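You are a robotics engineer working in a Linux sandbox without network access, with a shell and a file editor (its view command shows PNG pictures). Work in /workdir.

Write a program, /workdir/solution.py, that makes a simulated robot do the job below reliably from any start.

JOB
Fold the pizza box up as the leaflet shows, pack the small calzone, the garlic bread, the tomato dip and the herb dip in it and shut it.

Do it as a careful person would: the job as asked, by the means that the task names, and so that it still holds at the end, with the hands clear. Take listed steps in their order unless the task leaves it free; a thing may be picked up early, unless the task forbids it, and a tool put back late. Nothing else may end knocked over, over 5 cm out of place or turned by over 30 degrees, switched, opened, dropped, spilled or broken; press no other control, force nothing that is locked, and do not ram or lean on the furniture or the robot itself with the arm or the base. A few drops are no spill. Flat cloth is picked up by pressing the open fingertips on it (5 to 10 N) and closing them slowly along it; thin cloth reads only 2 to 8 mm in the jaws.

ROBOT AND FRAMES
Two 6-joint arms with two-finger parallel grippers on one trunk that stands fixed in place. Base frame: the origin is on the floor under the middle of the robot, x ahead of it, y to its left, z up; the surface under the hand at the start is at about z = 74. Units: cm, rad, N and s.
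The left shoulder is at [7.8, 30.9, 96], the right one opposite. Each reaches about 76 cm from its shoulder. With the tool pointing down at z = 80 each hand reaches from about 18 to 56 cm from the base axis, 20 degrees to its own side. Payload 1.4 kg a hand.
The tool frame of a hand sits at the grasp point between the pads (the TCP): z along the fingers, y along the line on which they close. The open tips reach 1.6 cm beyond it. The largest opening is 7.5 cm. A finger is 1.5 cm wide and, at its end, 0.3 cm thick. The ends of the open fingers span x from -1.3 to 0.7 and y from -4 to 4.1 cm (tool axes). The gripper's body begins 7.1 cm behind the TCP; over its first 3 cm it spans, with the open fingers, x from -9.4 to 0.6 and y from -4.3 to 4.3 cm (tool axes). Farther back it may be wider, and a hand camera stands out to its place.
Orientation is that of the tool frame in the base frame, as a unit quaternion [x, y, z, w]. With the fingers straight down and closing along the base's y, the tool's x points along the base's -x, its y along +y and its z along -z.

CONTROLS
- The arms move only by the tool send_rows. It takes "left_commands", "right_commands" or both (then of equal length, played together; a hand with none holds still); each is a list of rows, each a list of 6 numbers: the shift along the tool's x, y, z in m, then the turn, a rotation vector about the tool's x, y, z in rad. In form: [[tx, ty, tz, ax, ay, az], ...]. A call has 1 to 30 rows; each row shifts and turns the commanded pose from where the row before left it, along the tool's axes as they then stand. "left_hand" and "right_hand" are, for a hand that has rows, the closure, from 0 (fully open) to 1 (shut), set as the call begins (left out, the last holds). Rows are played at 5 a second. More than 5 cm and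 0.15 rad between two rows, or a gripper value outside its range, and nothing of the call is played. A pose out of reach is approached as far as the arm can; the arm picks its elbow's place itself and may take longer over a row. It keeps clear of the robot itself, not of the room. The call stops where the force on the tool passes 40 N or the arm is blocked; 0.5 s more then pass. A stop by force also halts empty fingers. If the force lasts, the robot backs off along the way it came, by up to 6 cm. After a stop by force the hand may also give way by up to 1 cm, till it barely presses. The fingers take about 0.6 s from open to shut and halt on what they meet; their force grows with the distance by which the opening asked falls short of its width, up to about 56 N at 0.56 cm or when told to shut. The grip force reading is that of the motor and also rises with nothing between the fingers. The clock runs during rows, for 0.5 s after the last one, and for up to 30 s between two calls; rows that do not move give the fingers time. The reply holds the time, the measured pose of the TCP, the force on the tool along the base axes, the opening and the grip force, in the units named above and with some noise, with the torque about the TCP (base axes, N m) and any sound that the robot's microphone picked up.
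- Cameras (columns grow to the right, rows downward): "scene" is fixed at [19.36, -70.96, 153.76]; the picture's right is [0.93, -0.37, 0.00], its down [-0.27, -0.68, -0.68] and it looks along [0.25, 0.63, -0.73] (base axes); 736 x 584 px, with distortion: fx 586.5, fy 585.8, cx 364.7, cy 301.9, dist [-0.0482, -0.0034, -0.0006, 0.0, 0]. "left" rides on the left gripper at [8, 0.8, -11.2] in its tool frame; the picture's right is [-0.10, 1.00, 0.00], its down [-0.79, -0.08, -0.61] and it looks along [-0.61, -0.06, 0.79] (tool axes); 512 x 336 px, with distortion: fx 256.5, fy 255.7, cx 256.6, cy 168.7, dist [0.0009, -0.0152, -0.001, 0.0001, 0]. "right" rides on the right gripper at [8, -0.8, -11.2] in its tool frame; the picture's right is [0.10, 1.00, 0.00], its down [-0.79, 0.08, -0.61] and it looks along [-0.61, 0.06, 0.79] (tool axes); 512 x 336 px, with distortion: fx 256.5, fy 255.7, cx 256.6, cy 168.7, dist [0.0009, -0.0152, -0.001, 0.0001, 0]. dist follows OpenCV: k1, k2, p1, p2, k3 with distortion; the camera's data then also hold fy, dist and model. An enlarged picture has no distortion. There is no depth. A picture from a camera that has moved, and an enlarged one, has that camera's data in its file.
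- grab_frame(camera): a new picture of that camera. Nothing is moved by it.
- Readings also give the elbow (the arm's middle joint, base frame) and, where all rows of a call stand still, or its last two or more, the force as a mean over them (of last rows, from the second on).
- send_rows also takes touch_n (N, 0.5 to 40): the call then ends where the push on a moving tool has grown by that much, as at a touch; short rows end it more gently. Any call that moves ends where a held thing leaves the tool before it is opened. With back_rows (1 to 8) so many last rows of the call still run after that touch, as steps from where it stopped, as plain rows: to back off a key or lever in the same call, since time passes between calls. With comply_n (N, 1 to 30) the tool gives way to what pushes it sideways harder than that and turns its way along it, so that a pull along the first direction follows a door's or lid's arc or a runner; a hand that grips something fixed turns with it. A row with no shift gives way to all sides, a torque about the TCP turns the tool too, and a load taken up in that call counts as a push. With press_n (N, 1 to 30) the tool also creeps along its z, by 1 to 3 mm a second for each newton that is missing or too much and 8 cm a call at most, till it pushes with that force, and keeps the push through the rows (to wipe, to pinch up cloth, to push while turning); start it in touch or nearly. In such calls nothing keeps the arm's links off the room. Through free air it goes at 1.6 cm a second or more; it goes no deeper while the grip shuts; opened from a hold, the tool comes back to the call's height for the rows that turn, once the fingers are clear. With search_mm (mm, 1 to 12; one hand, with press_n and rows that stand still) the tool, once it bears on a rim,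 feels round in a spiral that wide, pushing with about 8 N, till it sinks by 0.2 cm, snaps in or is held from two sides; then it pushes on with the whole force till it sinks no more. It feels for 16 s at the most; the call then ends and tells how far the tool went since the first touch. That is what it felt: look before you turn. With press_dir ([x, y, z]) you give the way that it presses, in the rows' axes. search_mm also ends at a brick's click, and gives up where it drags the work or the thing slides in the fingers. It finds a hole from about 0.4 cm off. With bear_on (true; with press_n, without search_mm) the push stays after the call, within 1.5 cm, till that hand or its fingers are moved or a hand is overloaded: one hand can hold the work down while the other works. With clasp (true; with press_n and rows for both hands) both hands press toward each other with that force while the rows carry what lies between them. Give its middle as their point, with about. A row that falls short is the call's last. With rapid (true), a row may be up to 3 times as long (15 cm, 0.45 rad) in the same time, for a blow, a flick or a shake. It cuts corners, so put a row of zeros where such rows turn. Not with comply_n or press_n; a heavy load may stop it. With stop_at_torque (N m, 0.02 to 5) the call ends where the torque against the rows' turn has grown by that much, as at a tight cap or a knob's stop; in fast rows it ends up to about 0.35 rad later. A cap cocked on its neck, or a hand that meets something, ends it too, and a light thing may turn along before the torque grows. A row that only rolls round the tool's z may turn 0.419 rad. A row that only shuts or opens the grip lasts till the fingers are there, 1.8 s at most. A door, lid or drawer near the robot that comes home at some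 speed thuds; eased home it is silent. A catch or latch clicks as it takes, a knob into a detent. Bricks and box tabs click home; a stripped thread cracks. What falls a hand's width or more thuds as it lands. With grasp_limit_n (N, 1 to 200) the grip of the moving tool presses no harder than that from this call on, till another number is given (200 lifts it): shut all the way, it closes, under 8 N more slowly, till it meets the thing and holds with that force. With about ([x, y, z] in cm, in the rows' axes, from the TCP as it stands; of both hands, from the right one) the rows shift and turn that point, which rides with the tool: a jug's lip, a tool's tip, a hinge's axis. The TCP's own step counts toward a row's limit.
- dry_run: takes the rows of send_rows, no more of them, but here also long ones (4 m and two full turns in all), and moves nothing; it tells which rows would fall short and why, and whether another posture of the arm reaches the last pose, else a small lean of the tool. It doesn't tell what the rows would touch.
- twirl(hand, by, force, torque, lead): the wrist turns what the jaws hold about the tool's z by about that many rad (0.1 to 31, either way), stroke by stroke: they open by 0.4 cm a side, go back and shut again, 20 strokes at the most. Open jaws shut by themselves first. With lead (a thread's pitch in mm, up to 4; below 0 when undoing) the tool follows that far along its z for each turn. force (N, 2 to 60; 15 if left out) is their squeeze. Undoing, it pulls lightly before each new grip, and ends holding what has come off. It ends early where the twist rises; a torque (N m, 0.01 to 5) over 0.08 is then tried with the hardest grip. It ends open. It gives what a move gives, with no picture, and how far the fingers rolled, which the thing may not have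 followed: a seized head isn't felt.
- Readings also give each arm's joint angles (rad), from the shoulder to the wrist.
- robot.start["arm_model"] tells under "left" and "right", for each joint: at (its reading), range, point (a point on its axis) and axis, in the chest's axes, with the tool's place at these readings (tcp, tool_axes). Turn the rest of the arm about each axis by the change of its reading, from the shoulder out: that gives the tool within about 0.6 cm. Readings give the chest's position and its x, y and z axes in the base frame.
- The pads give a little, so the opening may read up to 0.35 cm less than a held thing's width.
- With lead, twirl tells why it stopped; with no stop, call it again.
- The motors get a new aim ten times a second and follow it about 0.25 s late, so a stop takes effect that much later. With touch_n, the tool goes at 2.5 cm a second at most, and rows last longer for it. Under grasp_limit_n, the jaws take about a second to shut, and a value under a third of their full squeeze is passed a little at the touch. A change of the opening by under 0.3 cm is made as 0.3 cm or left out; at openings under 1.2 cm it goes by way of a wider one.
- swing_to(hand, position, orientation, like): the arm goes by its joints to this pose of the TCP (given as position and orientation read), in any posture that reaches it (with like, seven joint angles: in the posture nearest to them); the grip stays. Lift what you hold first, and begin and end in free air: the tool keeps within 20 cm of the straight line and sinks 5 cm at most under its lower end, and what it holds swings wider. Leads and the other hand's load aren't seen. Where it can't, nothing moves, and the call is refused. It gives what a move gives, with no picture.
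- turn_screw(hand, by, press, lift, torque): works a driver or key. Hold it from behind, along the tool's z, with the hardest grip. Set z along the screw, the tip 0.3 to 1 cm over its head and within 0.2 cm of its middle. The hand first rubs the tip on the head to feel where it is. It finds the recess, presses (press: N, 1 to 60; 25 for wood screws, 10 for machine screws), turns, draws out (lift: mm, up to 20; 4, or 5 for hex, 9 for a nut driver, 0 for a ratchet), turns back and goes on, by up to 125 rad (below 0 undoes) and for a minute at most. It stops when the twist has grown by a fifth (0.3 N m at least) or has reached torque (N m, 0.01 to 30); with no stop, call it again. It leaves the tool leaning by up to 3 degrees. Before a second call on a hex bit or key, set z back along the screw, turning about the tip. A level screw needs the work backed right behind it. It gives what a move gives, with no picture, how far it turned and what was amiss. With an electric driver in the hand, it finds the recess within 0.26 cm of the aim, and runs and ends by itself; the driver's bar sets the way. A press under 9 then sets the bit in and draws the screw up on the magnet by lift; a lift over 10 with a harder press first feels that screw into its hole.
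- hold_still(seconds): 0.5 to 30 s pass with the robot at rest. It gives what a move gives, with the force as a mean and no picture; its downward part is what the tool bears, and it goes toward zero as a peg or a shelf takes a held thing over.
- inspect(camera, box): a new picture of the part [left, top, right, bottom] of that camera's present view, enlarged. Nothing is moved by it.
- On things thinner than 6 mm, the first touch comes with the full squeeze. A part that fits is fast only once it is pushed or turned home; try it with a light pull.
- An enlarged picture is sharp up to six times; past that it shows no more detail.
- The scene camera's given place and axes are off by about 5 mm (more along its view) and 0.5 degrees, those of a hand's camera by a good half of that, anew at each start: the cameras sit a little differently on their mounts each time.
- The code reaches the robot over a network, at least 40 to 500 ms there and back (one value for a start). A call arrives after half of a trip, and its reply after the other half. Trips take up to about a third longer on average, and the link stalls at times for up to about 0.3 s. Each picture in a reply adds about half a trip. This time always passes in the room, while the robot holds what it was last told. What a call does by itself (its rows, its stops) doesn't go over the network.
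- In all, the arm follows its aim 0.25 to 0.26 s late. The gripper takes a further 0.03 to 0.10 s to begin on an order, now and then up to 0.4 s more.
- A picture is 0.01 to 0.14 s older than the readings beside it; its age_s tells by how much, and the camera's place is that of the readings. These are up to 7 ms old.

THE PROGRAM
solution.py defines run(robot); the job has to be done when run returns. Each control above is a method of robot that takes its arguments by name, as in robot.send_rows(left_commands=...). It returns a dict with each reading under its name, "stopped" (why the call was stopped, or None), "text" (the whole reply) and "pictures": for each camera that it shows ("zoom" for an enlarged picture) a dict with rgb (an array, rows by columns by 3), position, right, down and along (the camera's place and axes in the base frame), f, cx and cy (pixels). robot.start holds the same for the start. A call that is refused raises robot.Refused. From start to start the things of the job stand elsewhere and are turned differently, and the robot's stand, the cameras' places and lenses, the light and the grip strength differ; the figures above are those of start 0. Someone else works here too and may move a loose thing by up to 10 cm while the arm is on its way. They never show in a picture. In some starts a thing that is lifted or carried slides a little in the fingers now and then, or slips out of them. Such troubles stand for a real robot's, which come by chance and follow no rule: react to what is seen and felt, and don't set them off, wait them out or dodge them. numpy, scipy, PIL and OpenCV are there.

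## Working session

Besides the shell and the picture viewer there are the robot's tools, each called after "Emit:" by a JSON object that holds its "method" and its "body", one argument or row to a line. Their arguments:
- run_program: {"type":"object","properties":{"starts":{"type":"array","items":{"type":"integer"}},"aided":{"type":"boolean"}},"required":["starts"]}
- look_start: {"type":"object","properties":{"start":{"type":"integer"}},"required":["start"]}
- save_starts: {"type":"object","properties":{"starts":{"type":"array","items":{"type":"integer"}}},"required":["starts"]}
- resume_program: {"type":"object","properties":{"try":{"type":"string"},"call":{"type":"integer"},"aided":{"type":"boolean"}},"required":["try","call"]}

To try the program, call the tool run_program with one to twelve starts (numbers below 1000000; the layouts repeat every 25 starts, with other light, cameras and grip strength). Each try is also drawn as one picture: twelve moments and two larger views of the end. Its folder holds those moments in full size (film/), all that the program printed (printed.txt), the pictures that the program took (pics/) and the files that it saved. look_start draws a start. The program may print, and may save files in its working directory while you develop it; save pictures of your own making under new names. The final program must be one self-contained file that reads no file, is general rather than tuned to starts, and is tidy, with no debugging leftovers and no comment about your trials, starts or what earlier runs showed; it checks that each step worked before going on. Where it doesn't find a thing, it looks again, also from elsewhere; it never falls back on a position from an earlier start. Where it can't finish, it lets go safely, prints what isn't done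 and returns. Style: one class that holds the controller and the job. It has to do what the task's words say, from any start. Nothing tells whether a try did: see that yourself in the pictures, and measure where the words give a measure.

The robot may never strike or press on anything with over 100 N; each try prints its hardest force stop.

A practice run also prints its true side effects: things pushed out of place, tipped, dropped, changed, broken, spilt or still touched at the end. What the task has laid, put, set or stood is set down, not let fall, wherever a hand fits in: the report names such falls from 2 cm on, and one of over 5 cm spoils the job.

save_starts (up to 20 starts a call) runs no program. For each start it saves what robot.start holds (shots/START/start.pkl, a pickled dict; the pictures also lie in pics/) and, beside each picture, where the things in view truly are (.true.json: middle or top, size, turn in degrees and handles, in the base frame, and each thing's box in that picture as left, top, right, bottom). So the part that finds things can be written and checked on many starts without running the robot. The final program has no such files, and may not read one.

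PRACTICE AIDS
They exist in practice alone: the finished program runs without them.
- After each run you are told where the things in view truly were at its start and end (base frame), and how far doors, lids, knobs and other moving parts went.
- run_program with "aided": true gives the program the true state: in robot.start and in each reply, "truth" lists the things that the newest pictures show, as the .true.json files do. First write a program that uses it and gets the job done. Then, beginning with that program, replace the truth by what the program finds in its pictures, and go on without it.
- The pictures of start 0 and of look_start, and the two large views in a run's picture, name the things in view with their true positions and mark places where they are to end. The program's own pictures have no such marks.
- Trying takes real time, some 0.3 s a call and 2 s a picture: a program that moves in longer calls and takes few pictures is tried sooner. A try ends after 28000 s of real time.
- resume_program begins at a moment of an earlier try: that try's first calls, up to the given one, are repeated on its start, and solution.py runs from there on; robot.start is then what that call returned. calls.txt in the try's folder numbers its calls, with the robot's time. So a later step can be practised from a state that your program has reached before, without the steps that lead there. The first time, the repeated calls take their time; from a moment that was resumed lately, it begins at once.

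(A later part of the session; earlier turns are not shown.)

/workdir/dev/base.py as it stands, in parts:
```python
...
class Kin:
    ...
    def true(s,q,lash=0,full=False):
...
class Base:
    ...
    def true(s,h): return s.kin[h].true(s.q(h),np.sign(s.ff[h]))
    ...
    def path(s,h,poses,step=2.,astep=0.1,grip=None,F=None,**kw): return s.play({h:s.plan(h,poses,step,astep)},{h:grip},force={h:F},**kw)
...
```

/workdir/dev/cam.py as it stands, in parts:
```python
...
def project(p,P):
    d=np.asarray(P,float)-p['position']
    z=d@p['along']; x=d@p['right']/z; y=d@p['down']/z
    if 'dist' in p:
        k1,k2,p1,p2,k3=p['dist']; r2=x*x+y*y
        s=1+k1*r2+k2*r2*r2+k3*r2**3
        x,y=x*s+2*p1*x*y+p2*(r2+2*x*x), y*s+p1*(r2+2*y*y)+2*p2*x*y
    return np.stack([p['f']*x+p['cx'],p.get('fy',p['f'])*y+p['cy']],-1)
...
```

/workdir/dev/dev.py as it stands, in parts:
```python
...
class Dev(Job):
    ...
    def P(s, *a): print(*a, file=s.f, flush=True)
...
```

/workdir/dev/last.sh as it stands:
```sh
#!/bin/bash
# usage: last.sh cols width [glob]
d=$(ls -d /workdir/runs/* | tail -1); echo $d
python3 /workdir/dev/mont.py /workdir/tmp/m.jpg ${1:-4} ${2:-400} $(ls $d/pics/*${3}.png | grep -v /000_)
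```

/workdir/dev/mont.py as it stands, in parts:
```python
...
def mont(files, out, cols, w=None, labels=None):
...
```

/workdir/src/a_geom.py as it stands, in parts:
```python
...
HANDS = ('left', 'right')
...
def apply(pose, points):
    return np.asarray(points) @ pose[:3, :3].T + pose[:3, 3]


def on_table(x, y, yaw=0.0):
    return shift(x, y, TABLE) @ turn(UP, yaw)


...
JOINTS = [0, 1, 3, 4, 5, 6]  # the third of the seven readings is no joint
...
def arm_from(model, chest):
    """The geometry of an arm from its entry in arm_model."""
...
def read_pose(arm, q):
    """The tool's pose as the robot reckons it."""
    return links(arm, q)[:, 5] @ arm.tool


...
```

```bash
cd /workdir && cat dev/fit0.py dev/cal1.py dev/cam.py dev/r.sh; grep -n "class Kin" -A48 dev/base.py; ls shots shots/1 shots/1/pics
```

```text
import sys; sys.path.insert(0,'/workdir/dev')
from cam import *
from base0 import *
HALF=[(0,-20.4),(3.55,-20.4),(3.75,-20.7),(6.85,-20.7),(7.08,-20.4),(9.05,-20.4),(9.4,-15.1),(9.8,-15.1),None,(9.98,-15.77),(13.25,-15.77),(14.35,-13.75),(14.35,-9.9),(14.52,-9.9),(14.52,9.9),(14.35,9.9),(14.35,13.5),(13.28,15.53),(9.98,15.53),None,(10.95,16.7),(11.7,17.6),(12.4,18.7),(13.3,20.35),(13.3,32.25),(9.27,33.75),None,(8.72,34.45),(7.55,38.57),(0,38.57)]
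def outline(step=0.5):
    P=[];N=[]
    for a,b in zip(HALF,HALF[1:]):
        if a is None or b is None: continue
        a=np.array(a);b=np.array(b);L=np.linalg.norm(b-a)
        if L<0.6: continue
        n=max(1,int(L/step));t=(b-a)/L
        for k in range(n):
            p=a+(b-a)*(k+.5)/n
            for s in(1,-1): P.append([s*p[0],p[1],0.28]);N.append([s*t[1],-t[0],0])
    return np.array(P),np.array(N)
OP,ON=outline()
def chroma(rgb):
    f=cv2.GaussianBlur(rgb.astype(np.float32),(0,0),0.8)
    return (f[...,0]-f[...,2]),f.max(-1)
def withpose(p,pos,R):
    q=dict(p);q['position']=pos;q['right'],q['down'],q['along']=R.T;return q
def camR(p): return Rot.from_matrix(np.array([p['right'],p['down'],p['along']]).T).as_matrix()
def fitcam(p,box,dbg=None):
    Rb=rv([0,0,box[2]]);P=OP@Rb.T+[box[0],box[1],74];N=ON@Rb.T
    C,V=chroma(p['rgb']);h,w=C.shape
    Cn=C/(V+10)
    pos=p['position'].copy();R=camR(p);pos0=pos.copy();R0=R.copy()
    for rad in(40,40,30,20,12,8,5,4,3,3):
        q=withpose(p,pos,R);uv=project(q,P)
        T=np.cross(N,[0,0,1]);t=project(q,P+.05*T)-uv;t/=np.linalg.norm(t,axis=1)[:,None];n=np.c_[t[:,1],-t[:,0]]
        n*=np.sign(((project(q,P+.05*N)-uv)*n).sum(1))[:,None]
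        dcam=(P-pos)@R
        ok=(dcam[:,2]>2)&(np.abs(dcam[:,:2]/dcam[:,2:]).max(1)<1.2)&(uv[:,0]>3)&(uv[:,0]<w-4)&(uv[:,1]>3)&(uv[:,1]<h-4)
        s=np.arange(-rad-3,rad+3.1,.5);G=(uv[:,None]+s[None,:,None]*n[:,None]).astype(np.float32)
        c,v,cn=[cv2.remap(a,G[...,0],G[...,1],cv2.INTER_LINEAR,borderMode=cv2.BORDER_REPLICATE) for a in(C,V,Cn)]
        g=(c[:,4:-8]-c[:,8:-4])*(v[:,12:]>0.5*v[:,:-12])*(cn[:,:-12]>.25)*(cn[:,12:]<cn[:,:-12]-.12)
        k=g.argmax(1);ok&=g.max(1)>8;d=s[6:-6][k]
        if ok.sum()<25: return None
        tgt=uv+d[:,None]*n
        for it in range(4):
            def res(x): return ((project(withpose(p,pos+x[:3],rv(x[3:])@R),P[ok])-tgt[ok])*n[ok]).sum(1)
            r=res(np.zeros(6));Jm=np.array([(res(np.eye(6)[i]*1e-4)-r)/1e-4 for i in range(6)]).T
            sc=max(.5,rad/4);wt=1/(1+(r/sc)**2)/sc**2
            pr=np.array([1/1.5]*3+[1/.1]*3)**2*(10 if rad>10 else 1)
            H=Jm.T@(Jm*wt[:,None])+np.diag(pr)
            x=-np.linalg.solve(H,Jm.T@(wt*r)+pr*np.r_[pos-pos0,logR(R@R0.T)])
            pos=pos+x[:3];R=rv(x[3:])@R
    if dbg is not None:
        im=p['rgb'].copy()
        for u,o in zip(project(withpose(p,pos,R),P),ok):
            if abs(u).max()<1e4: cv2.circle(im,tuple(np.round(u).astype(int).tolist()),1,(0,255,0) if o else (255,0,0),-1)
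        dbg.append(im)
    return pos,R,(np.abs(r)<1).sum(),np.median(np.abs(r)),np.sqrt(np.diag(np.linalg.inv(H)))
if __name__=='__main__':
    import json
    from mont import mont
    box=json.load(open('dev/poses.json'))['0']
    for run in sys.argv[1:]:
        st,log=pickle.load(open(run+'/log.pkl','rb'));dbg=[];data=[]
        for kind,cmd,r in log:
            if kind!='grab': continue
            h=list(r['pictures'])[0];p=r['pictures'][h]
            if 'left_position' not in r: r=prev(log,r) if 0 else [x[2] for x in log[:[id(y[2]) for y in log].index(id(r))] if 'left_position' in x[2]][-1]
            f=fitcam(p,box,dbg)
            if f is None: continue
            K=Kin(st['arm_model'][h]);q=np.array(r[h+'_joint angles'])[J]
            tp=np.array(r[h+'_position']);dR=f[1]@camR(p).T
            tt=f[0]+dR@(tp-p['position'])
            pp,RR,Jm,_=K.fk(q,True)
            dq=np.linalg.solve(Jm,np.r_[tt-tp,logR(dR)])
            if f[2]>60 and f[4][:3].max()<.15:
                print(h[0],'q',q,'dTCP',tt-tp,'rot',np.degrees(logR(dR)).round(1),'dq',(dq*1000).round().astype(int),f[2],'%.2f'%f[3])
                data.append((h,q,tp,tt,dR,K.ik(*cmd[h],q)[0],pp-tp))
        pickle.dump((st['arm_model'],data),open(run+'/cal.pkl','wb'))
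        mont(dbg[::4],'tmp/m.jpg',4,400)
import sys; sys.path.insert(0,'/workdir/dev')
from base import *
am,data=pickle.load(open(sys.argv[1]+'/cal.pkl','rb'));cal={}
for hh in HANDS:
    K=Kin(am[hh]);W=A(*[1/.07]*3,*[1/.003]*3)
    for it in range(5):
        H=np.diag(1/K.PRIOR**2);g=-H@K.x;rs=[]
        for h,q,tp,tt,dR,qc,e in data:
            if h!=hh: continue
            p,R,B=K.true(q,np.sign(qc-q),True);r=np.r_[tt-p,logR(dR@K.fk(q)[1]@R.T)];rs.append(r)
            B=B*W[:,None];H+=B.T@B;g+=B.T@(r*W)
        K.x+=np.linalg.solve(H,g)
    print(hh,np.std(rs,0)*[1,1,1,57,57,57],(K.x/K.PRIOR).round(1),file=sys.stderr)
    cal[hh]=K.x.round(5).tolist()
print('CAL=',cal)
print('AM=',am)
import numpy as np, cv2
def project(p,P):
    d=np.asarray(P,float)-p['position']
    z=d@p['along']; x=d@p['right']/z; y=d@p['down']/z
    if 'dist' in p:
        k1,k2,p1,p2,k3=p['dist']; r2=x*x+y*y
        s=1+k1*r2+k2*r2*r2+k3*r2**3
        x,y=x*s+2*p1*x*y+p2*(r2+2*x*x), y*s+p1*(r2+2*y*y)+2*p2*x*y
    return np.stack([p['f']*x+p['cx'],p.get('fy',p['f'])*y+p['cy']],-1)
def ray(p,uv):
    uv=np.asarray(uv,float).reshape(-1,1,2)
    K=np.array([[p['f'],0,p['cx']],[0,p.get('fy',p['f']),p['cy']],[0,0,1]])
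    xy=cv2.undistortPoints(uv,K,np.array(p.get('dist',np.zeros(5)),float)).reshape(-1,2)
    return xy[:,:1]*p['right']+xy[:,1:]*p['down']+p['along']
def on_z(p,uv,z):
    r=ray(p,uv); return p['position']+r*((z-p['position'][2])/r[:,2:])
def ortho(pics,P):
    acc=np.zeros(P.shape[:2]+(3,),np.uint8)
    for p in pics:
        uv=project(p,P).astype(np.float32); h,w=p['rgb'].shape[:2]
        ok=(uv[...,0]>1)&(uv[...,0]<w-2)&(uv[...,1]>1)&(uv[...,1]<h-2)
        im=cv2.remap(p['rgb'],uv[...,0],uv[...,1],cv2.INTER_LINEAR)
        acc[ok]=im[ok]
    return acc
def loadpic(f):
    import json
    from PIL import Image
    d=json.load(open(f[:-4]+'.json'))
    for k in ('position','right','down','along'): d[k]=np.array(d[k])
    d['rgb']=np.array(Image.open(f).convert('RGB')); return d
#!/bin/bash
cd /workdir; d=$(ls -d runs/* | tail -1); grep -v '^ *[~^]*$' $d/log.txt; tail -1 $d/calls.txt; dev/last.sh ${1:-4} ${2:-400} $3 >/dev/null
26:class Kin:
27-    PRIOR=np.r_[[.6,.6,.6,.012,.012,.03],np.tile([.15,.15,.15,.006,.006,.03],5),[.003,.003,.015,.015],[.003]*6,[.3]*3,[.006]*3]
28-    def __init__(s,m,chest=(0,0,96.)):
29-        s.at=np.array(m['at'])[J]; s.rng=np.array(m['range'])[J]
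30-        s.pt=np.array(m['point'])[J]+chest; s.ax=np.array(m['axis'])[J]; s.ax/=np.linalg.norm(s.ax,axis=1)[:,None]
31-        s.p0=np.array(m['tcp'])+chest; s.R0=Rot.from_matrix(np.array(m['tool_axes']).T).as_matrix()
32-        s.x=np.zeros(52)
33-        refs=[A(1,0,0),s.pt[2]-s.pt[1],s.pt[3]-s.pt[2],s.ax[4],s.ax[5],s.R0[:,0]]
34-        refs=[A(1,0,0),A(0,0,1)]+refs[1:3]+[s.ax[3],s.ax[4]]
35-        s.fr=[]
36-        for a,r in zip(s.ax,refs):
37-            u=unit(r-a*(a@r)); s.fr.append(np.array([u,np.cross(a,u),a]).T)
38-    def chain(s,q,x=None):
39-        R=np.eye(3);t=np.zeros(3);F=[];P=[]
40-        for i in range(6):
41-            Ri=rv(s.ax[i]*(q[i]-s.at[i]))
42-            if x is not None:
43-                t=t+R@s.fr[i]@x[6*i:6*i+3]; Ri=rv(s.fr[i]@x[6*i+3:6*i+6])@Ri
44-            F.append(R@s.fr[i]);P.append(R@s.pt[i]+t)
45-            t=t+R@(s.pt[i]-Ri@s.pt[i]);R=R@Ri
46-        return R@s.p0+t,R@s.R0,np.array(F),np.array(P)
47-    def jac(s,q):
48-        p,R,F,P=s.chain(q);a=F[:,:,2]
49-        return np.vstack([np.cross(a,p-P).T,a.T])
50-    def grav(s,q):
51-        p,R,F,P=s.chain(q)
52-        c=np.vstack([(P[1:5]+P[2:6])/2,(P[5]*2+p)/3]);m=A(1.3,1,.45,.4,.7)
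53-        M=np.cumsum(m[::-1])[::-1][:4];C=np.cumsum((c*m[:,None])[::-1],0)[::-1][:4]
54-        d=C-M[:,None]*P[1:5];a=F[1:5,:,2]
55-        return .098*(-d[:,1]*a[:,0]+d[:,0]*a[:,1])
56-    def fk(s,q): return s.chain(q)[:2]
57-    def true(s,q,lash=0,full=False):
58-        g=s.grav(q);qq=q+np.r_[0,g*s.x[36:40],0]+lash*s.x[40:46]
59-        p,R,F,P=s.chain(qq,s.x)
60-        if not full: return p,R
61-        B=np.zeros((6,52))
62-        for i in range(6):
63-            B[:3,6*i:6*i+3]=F[i];B[:3,6*i+3:6*i+6]=-sk(p-P[i])@F[i];B[3:,6*i+3:6*i+6]=F[i]
64-        Jm=B[:,5:36:6];B[:,36:40]=Jm[:,1:5]*g;B[:,40:46]=Jm*lash
65-        B[:3,46:49]=R;B[3:,49:52]=R
66-        return p+R@s.x[46:49],R@rv(s.x[49:52]),B
67-    def spheres(s,q,width):
68-        p,R,F,P=s.chain(q,s.x);out=[]
69-        def rod(a,b,r,n): out.append(np.c_[np.linspace(a,b,n),np.full(n,r)])
70-        ax=F[2][:,2];fore=rv(ax*.24)@unit(P[3]-P[2])
71-        rod(P[1],P[2],4.3,7);rod(P[2]-ax*1.5,P[2]+ax*1.5,5,2);rod(P[3]-fore*21,P[3]-fore*18,5,2);rod(P[3]-fore*15,P[3],3.8,6)
72-        rod(P[3]-ax*1.5,P[3]+ax*1.5,3.9,2)
73-        w=p+R@A(-4.4,0,-16.65);o=unit(P[4]-w)
74-        rod(w+o*4.5,w+o*7.5,3.8,2);rod((P[3]+P[4])/2,P[4],3.8,1)
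shots:
0
1
10
11
12
13
14
15
16
17
18
19
2
20
21
22
23
24
3
4
5
6
7
8
9

shots/1:
pics
start.pkl

shots/1/pics:
000_left.json
000_left.png
000_left.true.json
000_right.json
000_right.png
000_right.true.json
000_scene.json
000_scene.png
000_scene.true.json
```

View /workdir/start0/pics/000_scene.png

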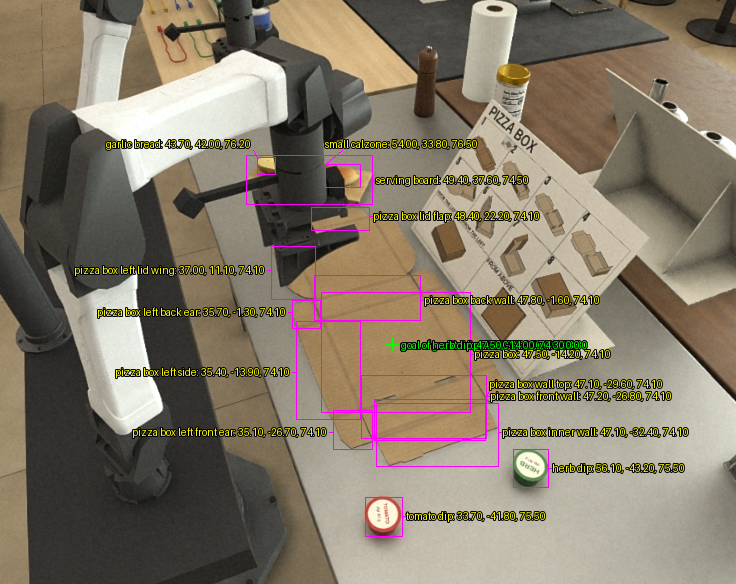

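```bash
cd /workdir && cat dev/mont.py dev/lay.py && python3 - <<'E'
import sys; sys.path.insert(0,'dev')
from mont import mont
import pickle,json,numpy as np
ims=[]
for i in range(25):
    s=pickle.load(open(f'shots/{i}/start.pkl','rb'));ims.append(s['pictures']['scene']['rgb'])
    T={}
    for c in('scene','left','right'):
        d=json.load(open(f'shots/{i}/pics/000_{c}.true.json'))
        for t in (d if isinstance(d,list) else d['things']): T[t['name']]=t
    def f(n):
        t=T.get(n); return '%3.0f,%3.0f,%4.0f'%(*t['centre'][:2],t.get('yaw',0)) if t else '     ?      '
    print('%2d'%i,np.round(s['pictures']['scene']['position']).astype(int),'|',' | '.join(f(n) for n in('pizza box','serving board','small calzone','garlic bread','tomato dip','herb dip')))
print(T.keys())
mont(ims,'tmp/m.jpg',5,400)
E
```

```text
import sys, numpy as np
from PIL import Image, ImageDraw
def mont(files, out, cols, w=None, labels=None):
    ims=[Image.open(f).convert('RGB') if isinstance(f,str) else Image.fromarray(f) for f in files]
    if w: ims=[i.resize((w,int(i.height*w/i.width)),Image.LANCZOS) for i in ims]
    W=max(i.width for i in ims);H=max(i.height for i in ims)
    rows=(len(ims)+cols-1)//cols
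    M=Image.new('RGB',(W*cols,H*rows))
    for k,i in enumerate(ims):
        if labels: ImageDraw.Draw(i).text((3,3),str(labels[k]),fill=(255,255,0))
        M.paste(i,((k%cols)*W,(k//cols)*H))
    M.save(out)
if __name__=='__main__':
    out=sys.argv[1];cols=int(sys.argv[2]);w=int(sys.argv[3]);f=sys.argv[4:]
    mont(f,out,cols,w or None,['/'.join(x.split('/')[-3:]) for x in f])
import sys,json,numpy as np,cv2
sys.path.insert(0,'/workdir/dev')
from cam import *; from mont import mont
S=2.4
ys=np.arange(75,-75,-1/S); xs=np.arange(100,0,-1/S)
P=np.stack([*np.meshgrid(xs,ys,indexing='ij'),np.full((len(xs),len(ys)),74.)],-1)
ims=[]
for n in range(25):
    im=ortho([loadpic(f'/workdir/shots/{n}/pics/000_scene.png')],P)
    for x in range(20,100,20): cv2.line(im,(0,int((100-x)*S)),(8,int((100-x)*S)),(255,255,0)); cv2.line(im,(177,int((100-x)*S)),(183,int((100-x)*S)),(0,255,255))
    ims.append(im)
mont(ims,'/workdir/tmp/a.jpg',5,None,list(range(25)))
 0 [ 19 -71 154] |  48,-14,  -1 |  49, 38,  52 |  54, 34, 142 |  44, 42, 142 |  34,-42,-107 |  56,-43, 125
 1 [  15 -119  216] |  37,-19,   6 |  48, 38,-148 |  45, 43, -58 |  52, 32, -58 |  29,-46,-108 |  46,-45, -21
 2 [ 11 -80 148] |  39,-12,  24 |      ?       |  61, 38,-173 |  48, 36,-173 |  27,-37,-141 |  38,-50, -25
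 3 [-20  83 192] |  33, -4,   0 |  38, 50,  42 |  42, 45, 132 |  33, 55, 132 |  40,-33, -47 |  39,-46, 153
 4 [-20 101 227] |  40,-16,  -7 |  55, 45, -52 |  50, 42,  38 |  61, 50,  38 |  34,-43, 169 |  36,-53,  59
 5 [ 11 -89 154] |  38,  7,  -3 |      ?       |  50, 51, 171 |  37, 53, 171 |  34,-21, 140 |  45,-22,  49
 6 [ 20 -82 152] |  32, -8,  -2 |  51, 42,  57 |  56, 39, 147 |  45, 46, 147 |  34,-37,  66 |  29,-47,  54
 7 [  22 -145  180] |  43,-11,  19 |  50, 45,  48 |  55, 41, 138 |  45, 50, 138 |  32,-45, -85 |  56,-38, -61
 8 [-24 146 190] |  46,  8, -16 |      ?       |  59, 55, 144 |  48, 63, 144 |  72,-24, -78 |  49,-27,  95
 9 [-27 -53 183] |  45, -3,  24 |      ?       |  65, 44,-100 |  62, 31,-100 |  59,-37,  29 |  43,-40,-109
10 [ 30  60 172] |  46, -5, -13 |  57, 46,  49 |  62, 42, 139 |  52, 51, 139 |  37,-33, 127 |  54,-40, -11
11 [  3  83 156] |  41,  2, -12 |      ?       |  40, 52,  30 |  52, 58,  30 |  58,-38,  24 |  31,-37,  16
12 [  7  75 139] |  48,-13,  14 |      ?       |  42, 38,  30 |  54, 45,  31 |  43,-48, 139 |  75,-34,-166
13 [-35 122 201] |  43, -7,  -6 |  44, 50,  68 |  50, 48, 158 |  37, 53, 158 |  60,-23,-110 |  39,-36, 147
14 [  0  88 150] |  39, -3,  37 |      ?       |  52, 46,  87 |  52, 59,  87 |      ?       |  38,-34, 176
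15 [ 34 -62 163] |  48, -2,  16 |  61, 53,  66 |  66, 50, 156 |  54, 56, 156 |  70,-27, -51 |  58,-28, 173
16 [ 21 -64 144] |  53,  3,  24 |      ?       |  68, 44, 142 |  58, 52, 142 |  53,-26,  99 |  65,-34, -94
17 [ -55 -105  193] |  41, -1,  31 |      ?       |  43, 41,  66 |  48, 53,  66 |  62,-40, -77 |  47,-35, -40
18 [-40 112 203] |  38,-19,  -7 |  36, 39,-163 |  34, 45, -73 |  38, 32, -73 |  30,-48, 164 |  53,-50,-127
19 [   0 -135  198] |  50,-18,   6 |  56, 42,-173 |  55, 48, -83 |  57, 34, -83 |  41,-54, -66 |  51,-47, -86
20 [ -12 -110  163] |  49,-21,   8 |  45, 35, -72 |  39, 33,  18 |  52, 37,  18 |  38,-56, -65 |  31,-40, 156
21 [ -5 140 181] |  39,  6,   5 |      ?       |  75, 44,-169 |  62, 42,-169 |  32,-23, -67 |  45,-31,  39
22 [-24 -85 229] |  49,  5, 142 |      ?       |  55, 37,  62 |  61, 49,  62 |  46,-49, -44 |  62,-42,  79
23 [ 27 108 173] |  46, -8,  -9 |      ?       |  44, 46,   7 |  57, 48,   8 |  31,-28,  68 |  42,-37, 138
24 [  -8 -101  157] |  43,  0,   9 |      ?       |  69, 47,-163 |  57, 43,-163 |  52,-36,-138 |  27,-25,  47
dict_keys(['pizza box', 'small calzone', 'pizza box inside', 'garlic bread', 'tomato dip', 'herb dip', 'pizza box left front ear', 'pizza box left side', 'pizza box front wall', 'pizza box wall top', 'pizza box inner wall', 'pizza box left back ear', 'pizza box lid flap', 'pizza box back wall', 'pizza box right front ear', 'pizza box right side'])
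```

View /workdir/tmp/m.jpg

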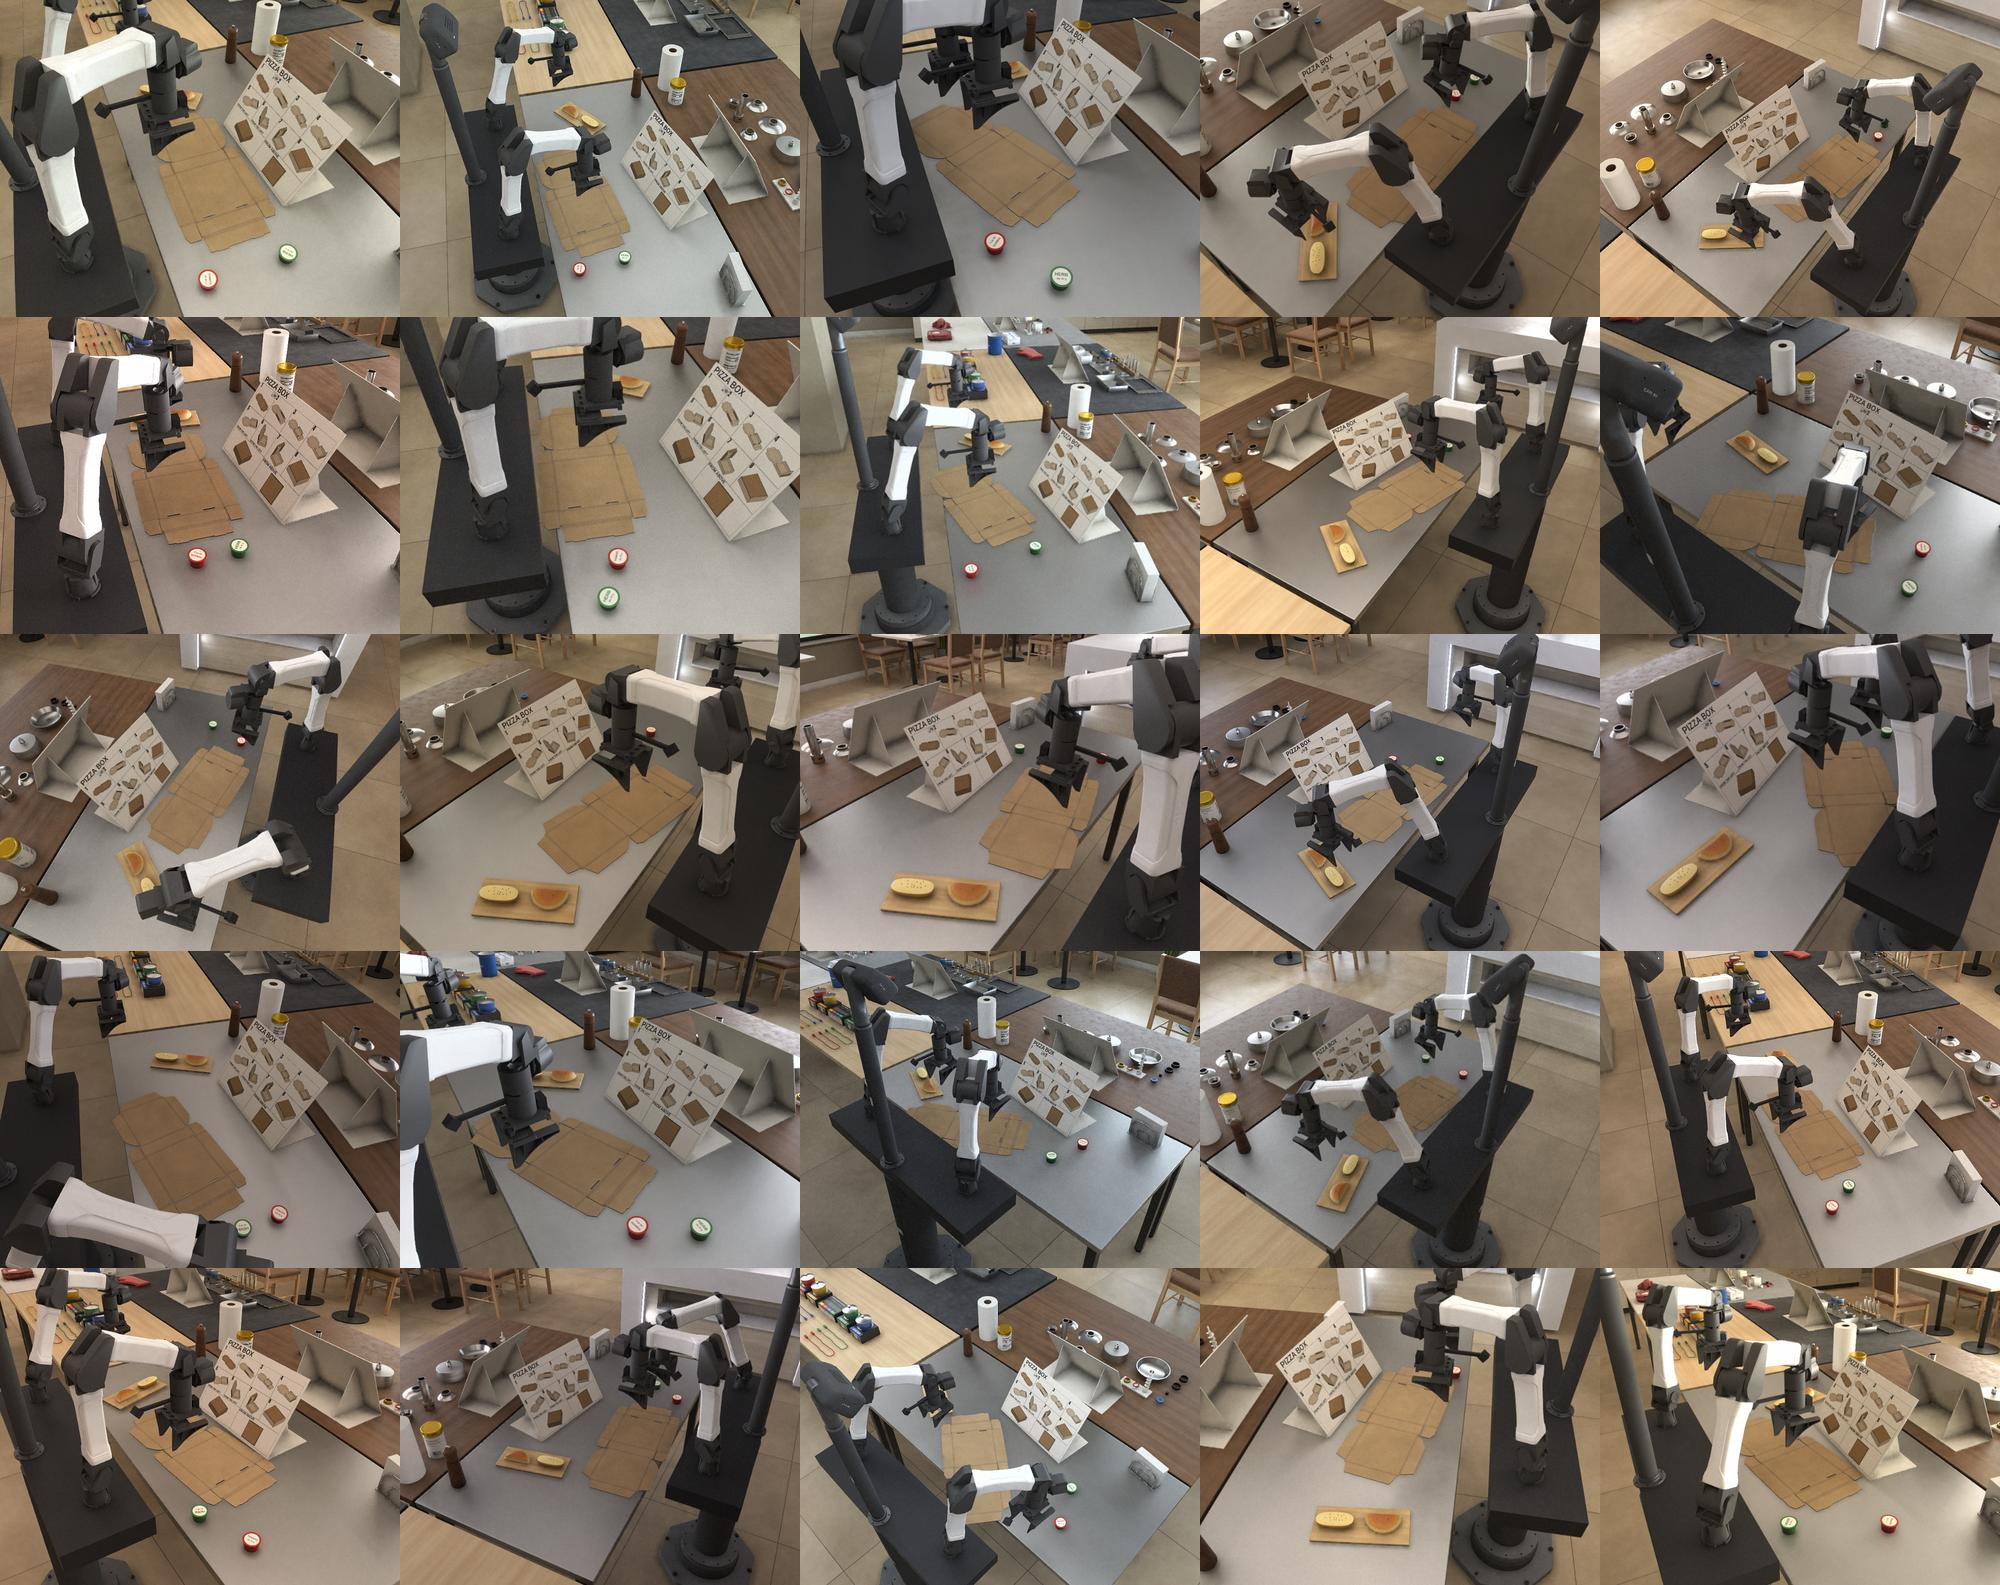

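```bash
cd /workdir && python3 - <<'E'
import pickle,glob
for d in sorted(glob.glob('runs/0[3-6]*')):
    try: P=pickle.load(open(d+'/pics.pkl','rb'))
    except Exception as e: continue
    print(d[5:8],' '.join('%d%s'%(p[0],list(p[1])[0][0]) for p in P))
p=P[0][1]; print({k:{a:(b if a!='rgb' else b.shape) for a,b in v.items()} for k,v in p.items()})
E
```

```text
030 27r 50s 55s 78l 93s 110l 125s 132s 145s 146s
031 170s 189s 220s
032 172s 208s 265z 288r 321r 350r 383r 400s
033 
034 273z 311z 316r 319r 322r 325r 328r 331r 334r 337r 340r 349z
035 306z 344z 349r 352r 355r 358r 361r 364r 367r 370r 373r 382z
036 163s 197s 219s 243s
039 213s 246s 267s
040 
041 219s 257s 280s
042 306z 344z 349r 352r 355r 358r 361r 364r 367r 370r 373r 382z
043 391r 394r 399s
044 391r 394r 399r 406r 413r 416z
045 399r 410r 413s
046 422r 439r 448z 449s
047 472r 474s
048 462r 497r
049 502s 505l 506z 535s
050 500s
051 581s 588s 613l 616s 619s 622s 625s 628s
052 581s 598s 599s
053 581s 598s 603l 612l 625l 635l 640l 651l 662l 672l 685l 690s
054 687l 703s 710l 713l 716l 719l
055 712s 735r 738l 741l 744l 747l 761r 770s
056 677s 682s 696l 699l 717l 720l 723s 728s 737l 753s 760l 763l 775s 780z 783z 786z 789z 800z 803z 812z 817z 826z 837z 845z 847z
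057 677s 682s 693l 697l 710l 714l 717s 722s 737l 747s 754l 757l 769s 770s
058 603s 614l 618l 629l 633l 640s 655z 662r 666z 675s 676s
059 643s 658z 665r 669z 678s 687l 696l 706s 711s 724l 737l 749s 754s 763l 777s 786s 791z 794z 797z 800z 811z 814z 823z 828z 841z 852z 860z 862z
060 687l 694l 704s 709s 722l 735l 747s 752s 761l 775s 784s 791z 794z 797z 800z 808z 811z 814z 817z 820s 829z 834z 847z 858z 866z 868z
061 791z 794z 797z 800z 808z 811z 814z 817z 820s 821s
062 791z 794z 797z 800z 808z 813z 816z 819z 822s 835z 840z 853z 864z 872z 874z
063 799r 802r 810z 813r 816r 819r 822r 825s 836z 839z 842z 847z 856z 863z 875z 877z
{'right': {'position': array([ 34.16, -24.16,  89.38]), 'right': array([-0.3413,  0.9394, -0.0342]), 'down': array([0.7384, 0.2905, 0.6086]), 'along': array([ 0.5816,  0.1824, -0.7928]), 'f': 256.5, 'cx': 256.6, 'cy': 168.7, 'fy': 255.7, 'dist': array([ 0.0009, -0.0152, -0.001 ,  0.0001,  0.    ]), 'model': 'radial', 'age_s': 0.05, 'rgb': (336, 512, 3)}}
```

```bash
cd /workdir && python3 - <<'E'
import pickle,glob,sys
sys.path.insert(0,'dev')
from mont import mont
want={'030':[78],'042':[349],'045':[410],'049':[505],'058':[618,633],'060':[687,761],'063':[799]}
ims=[];L=[]
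for r,cs in want.items():
    P=pickle.load(open(glob.glob('runs/'+r+'*')[0]+'/pics.pkl','rb'))
    for p in P:
        if p[0] in cs: ims.append(list(p[1].values())[0]['rgb']);L.append((r,p[0]))
mont(ims,'tmp/m.png',3,None,L)
E
```

```text
(no output)
```

View /workdir/tmp/m.png

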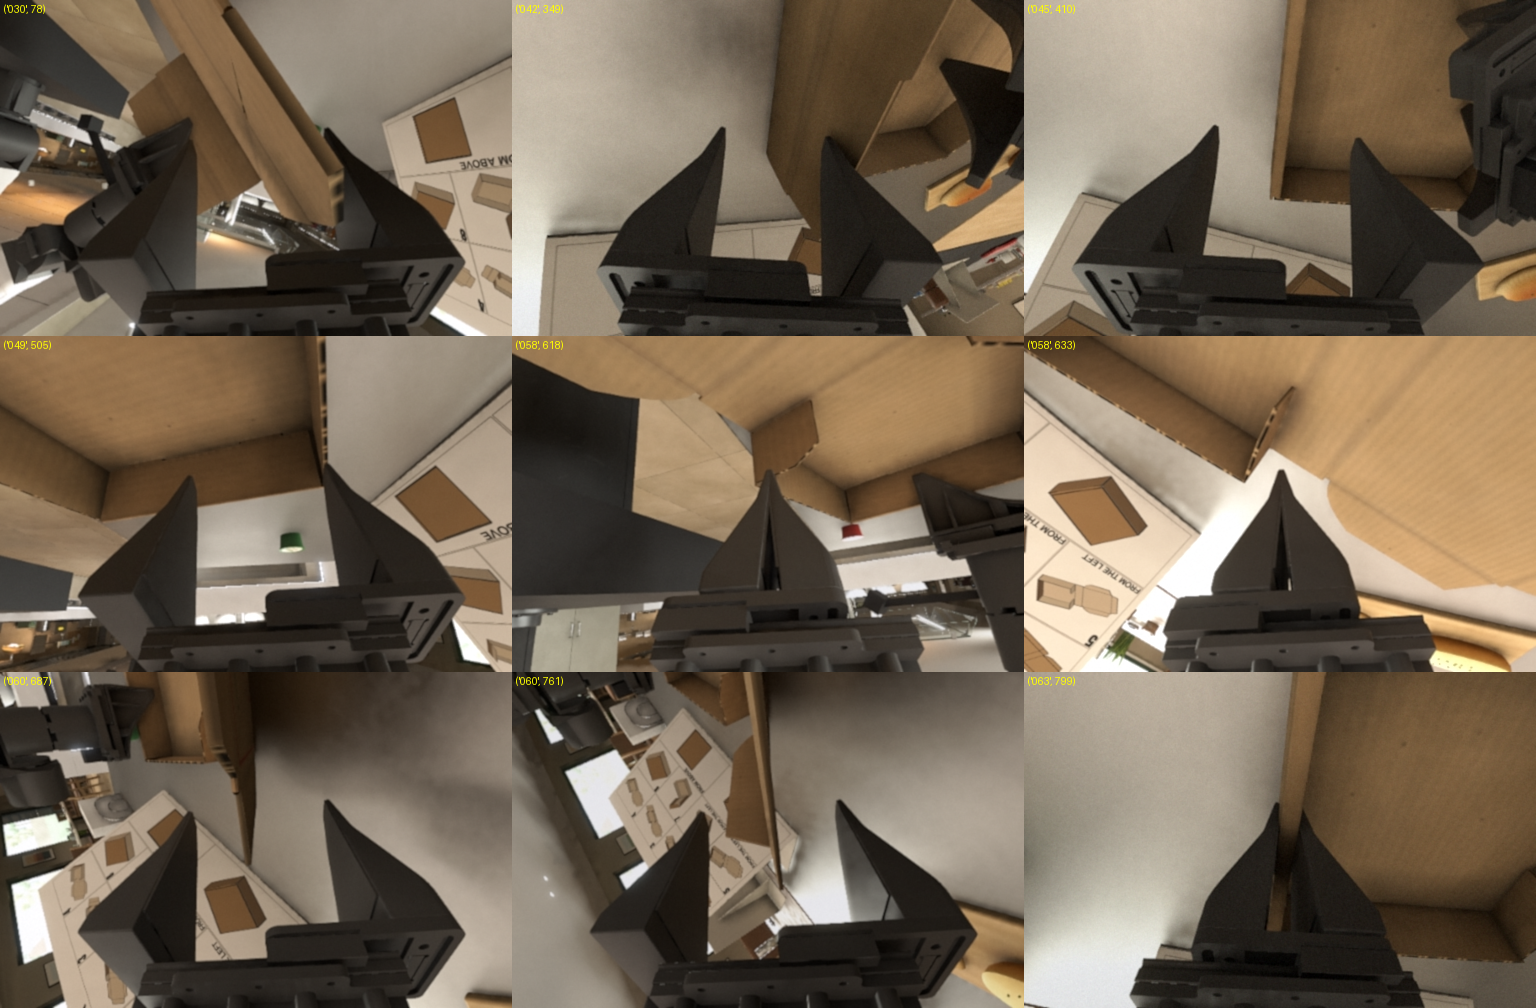

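```bash
cd /workdir && python3 - <<'E'
import sys; sys.path.insert(0,'dev')
exec(open('src/a_geom.py').read())
from cam import *
import pickle,json,collections
poses=json.load(open('dev/poses.json'))
S=collections.defaultdict(collections.Counter)
out=collections.defaultdict(list)
for i in range(25):
    s=pickle.load(open(f'shots/{i}/start.pkl','rb'))
    b=poses[str(i)];B=on_table(b[0],b[1],np.degrees(b[2]))
    for c in('scene','left','right'):
        d=json.load(open(f'shots/{i}/pics/000_{c}.true.json'))
        for t in (d if isinstance(d,list) else d['things']):
            if 'size' in t and (not t['name'].startswith('pizza box ')): S[t['name']][(*t['size'],t['centre'][2])]+=1
        p=s['pictures'][c];lg=np.log(cv2.GaussianBlur(p['rgb'].astype(np.float32),(0,0),1)+12)
        def samp(P):
            uv=project(p,P).astype(int);h,w=lg.shape[:2];ok=(uv[:,0]>=0)&(uv[:,0]<w)&(uv[:,1]>=0)&(uv[:,1]<h)
            v=lg[uv[ok,1],uv[ok,0]];v=v[v[:,0]>np.log(90)];return v
        v=samp(apply(B,np.c_[np.random.uniform(-9,9,300),np.random.uniform(-18,36,300),np.zeros(300)]));v=v[v[:,0]-v[:,2]>.3]
        if len(v)>30: out[c,'card'].append((np.median(v[:,0]-v[:,2]),np.median(v[:,0]-v[:,1]),np.exp(np.median(v[:,1]))-12))
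        v=samp(np.c_[np.random.uniform(35,55,300),np.random.uniform(-60,60,300),np.full(300,74)]);v=v[v[:,0]-v[:,2]<.4]
        if len(v)>30: out[c,'table'].append((np.median(v[:,0]-v[:,2]),np.median(v[:,0]-v[:,1]),np.exp(np.median(v[:,1]))-12))
    for h in HANDS:
        a=arm_from(s['arm_model'][h],np.array(s['chest position']));q=np.array(s[h+'_joint angles'])[JOINTS]
        out['fk'].append(read_pose(a,q)[0,:3,3]-s[h+'_position']);out[h].append(s[h+'_position'])
for k,v in S.items(): print(k,dict(v))
for k,v in out.items(): print(k,np.min(v,0).round(2),np.max(v,0).round(2))
E
python3 dev/lay.py
```

```text
pizza box {(19.3, 20.3, 0.3, 74.1): 75}
small calzone {(10.4, 5.4, 3.0, 76.5): 75}
garlic bread {(10.4, 4.5, 2.4, 76.2): 75}
tomato dip {(4.8, 4.7, 2.9, 75.5): 72}
herb dip {(4.8, 4.7, 2.9, 75.5): 75}
serving board {(11.5, 27.0, 1.0, 74.5): 36}
('scene', 'card') [ 0.35  0.13 91.28] [  0.61   0.26 155.32]
('scene', 'table') [-1.000e-02 -1.000e-02  9.087e+01] [2.200e-01 1.100e-01 1.806e+02]
('left', 'card') [ 0.31  0.11 87.29] [  0.66   0.27 178.2 ]
('left', 'table') [ 0.0000e+00 -1.0000e-02  1.1927e+02] [3.6000e-01 1.2000e-01 2.0191e+02]
('right', 'card') [ 0.38  0.13 91.45] [  0.75   0.36 161.51]
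('right', 'table') [-1.0000e-02 -0.0000e+00  1.0926e+02] [3.100e-01 1.800e-01 1.847e+02]
fk [-0.05 -0.1  -0.04] [0.05 0.08 0.06]
left [24.8   5.54 94.84] [ 37.7   55.96 102.65]
right [ 26.21 -55.26  94.68] [ 37.54  -2.73 102.4 ]
```

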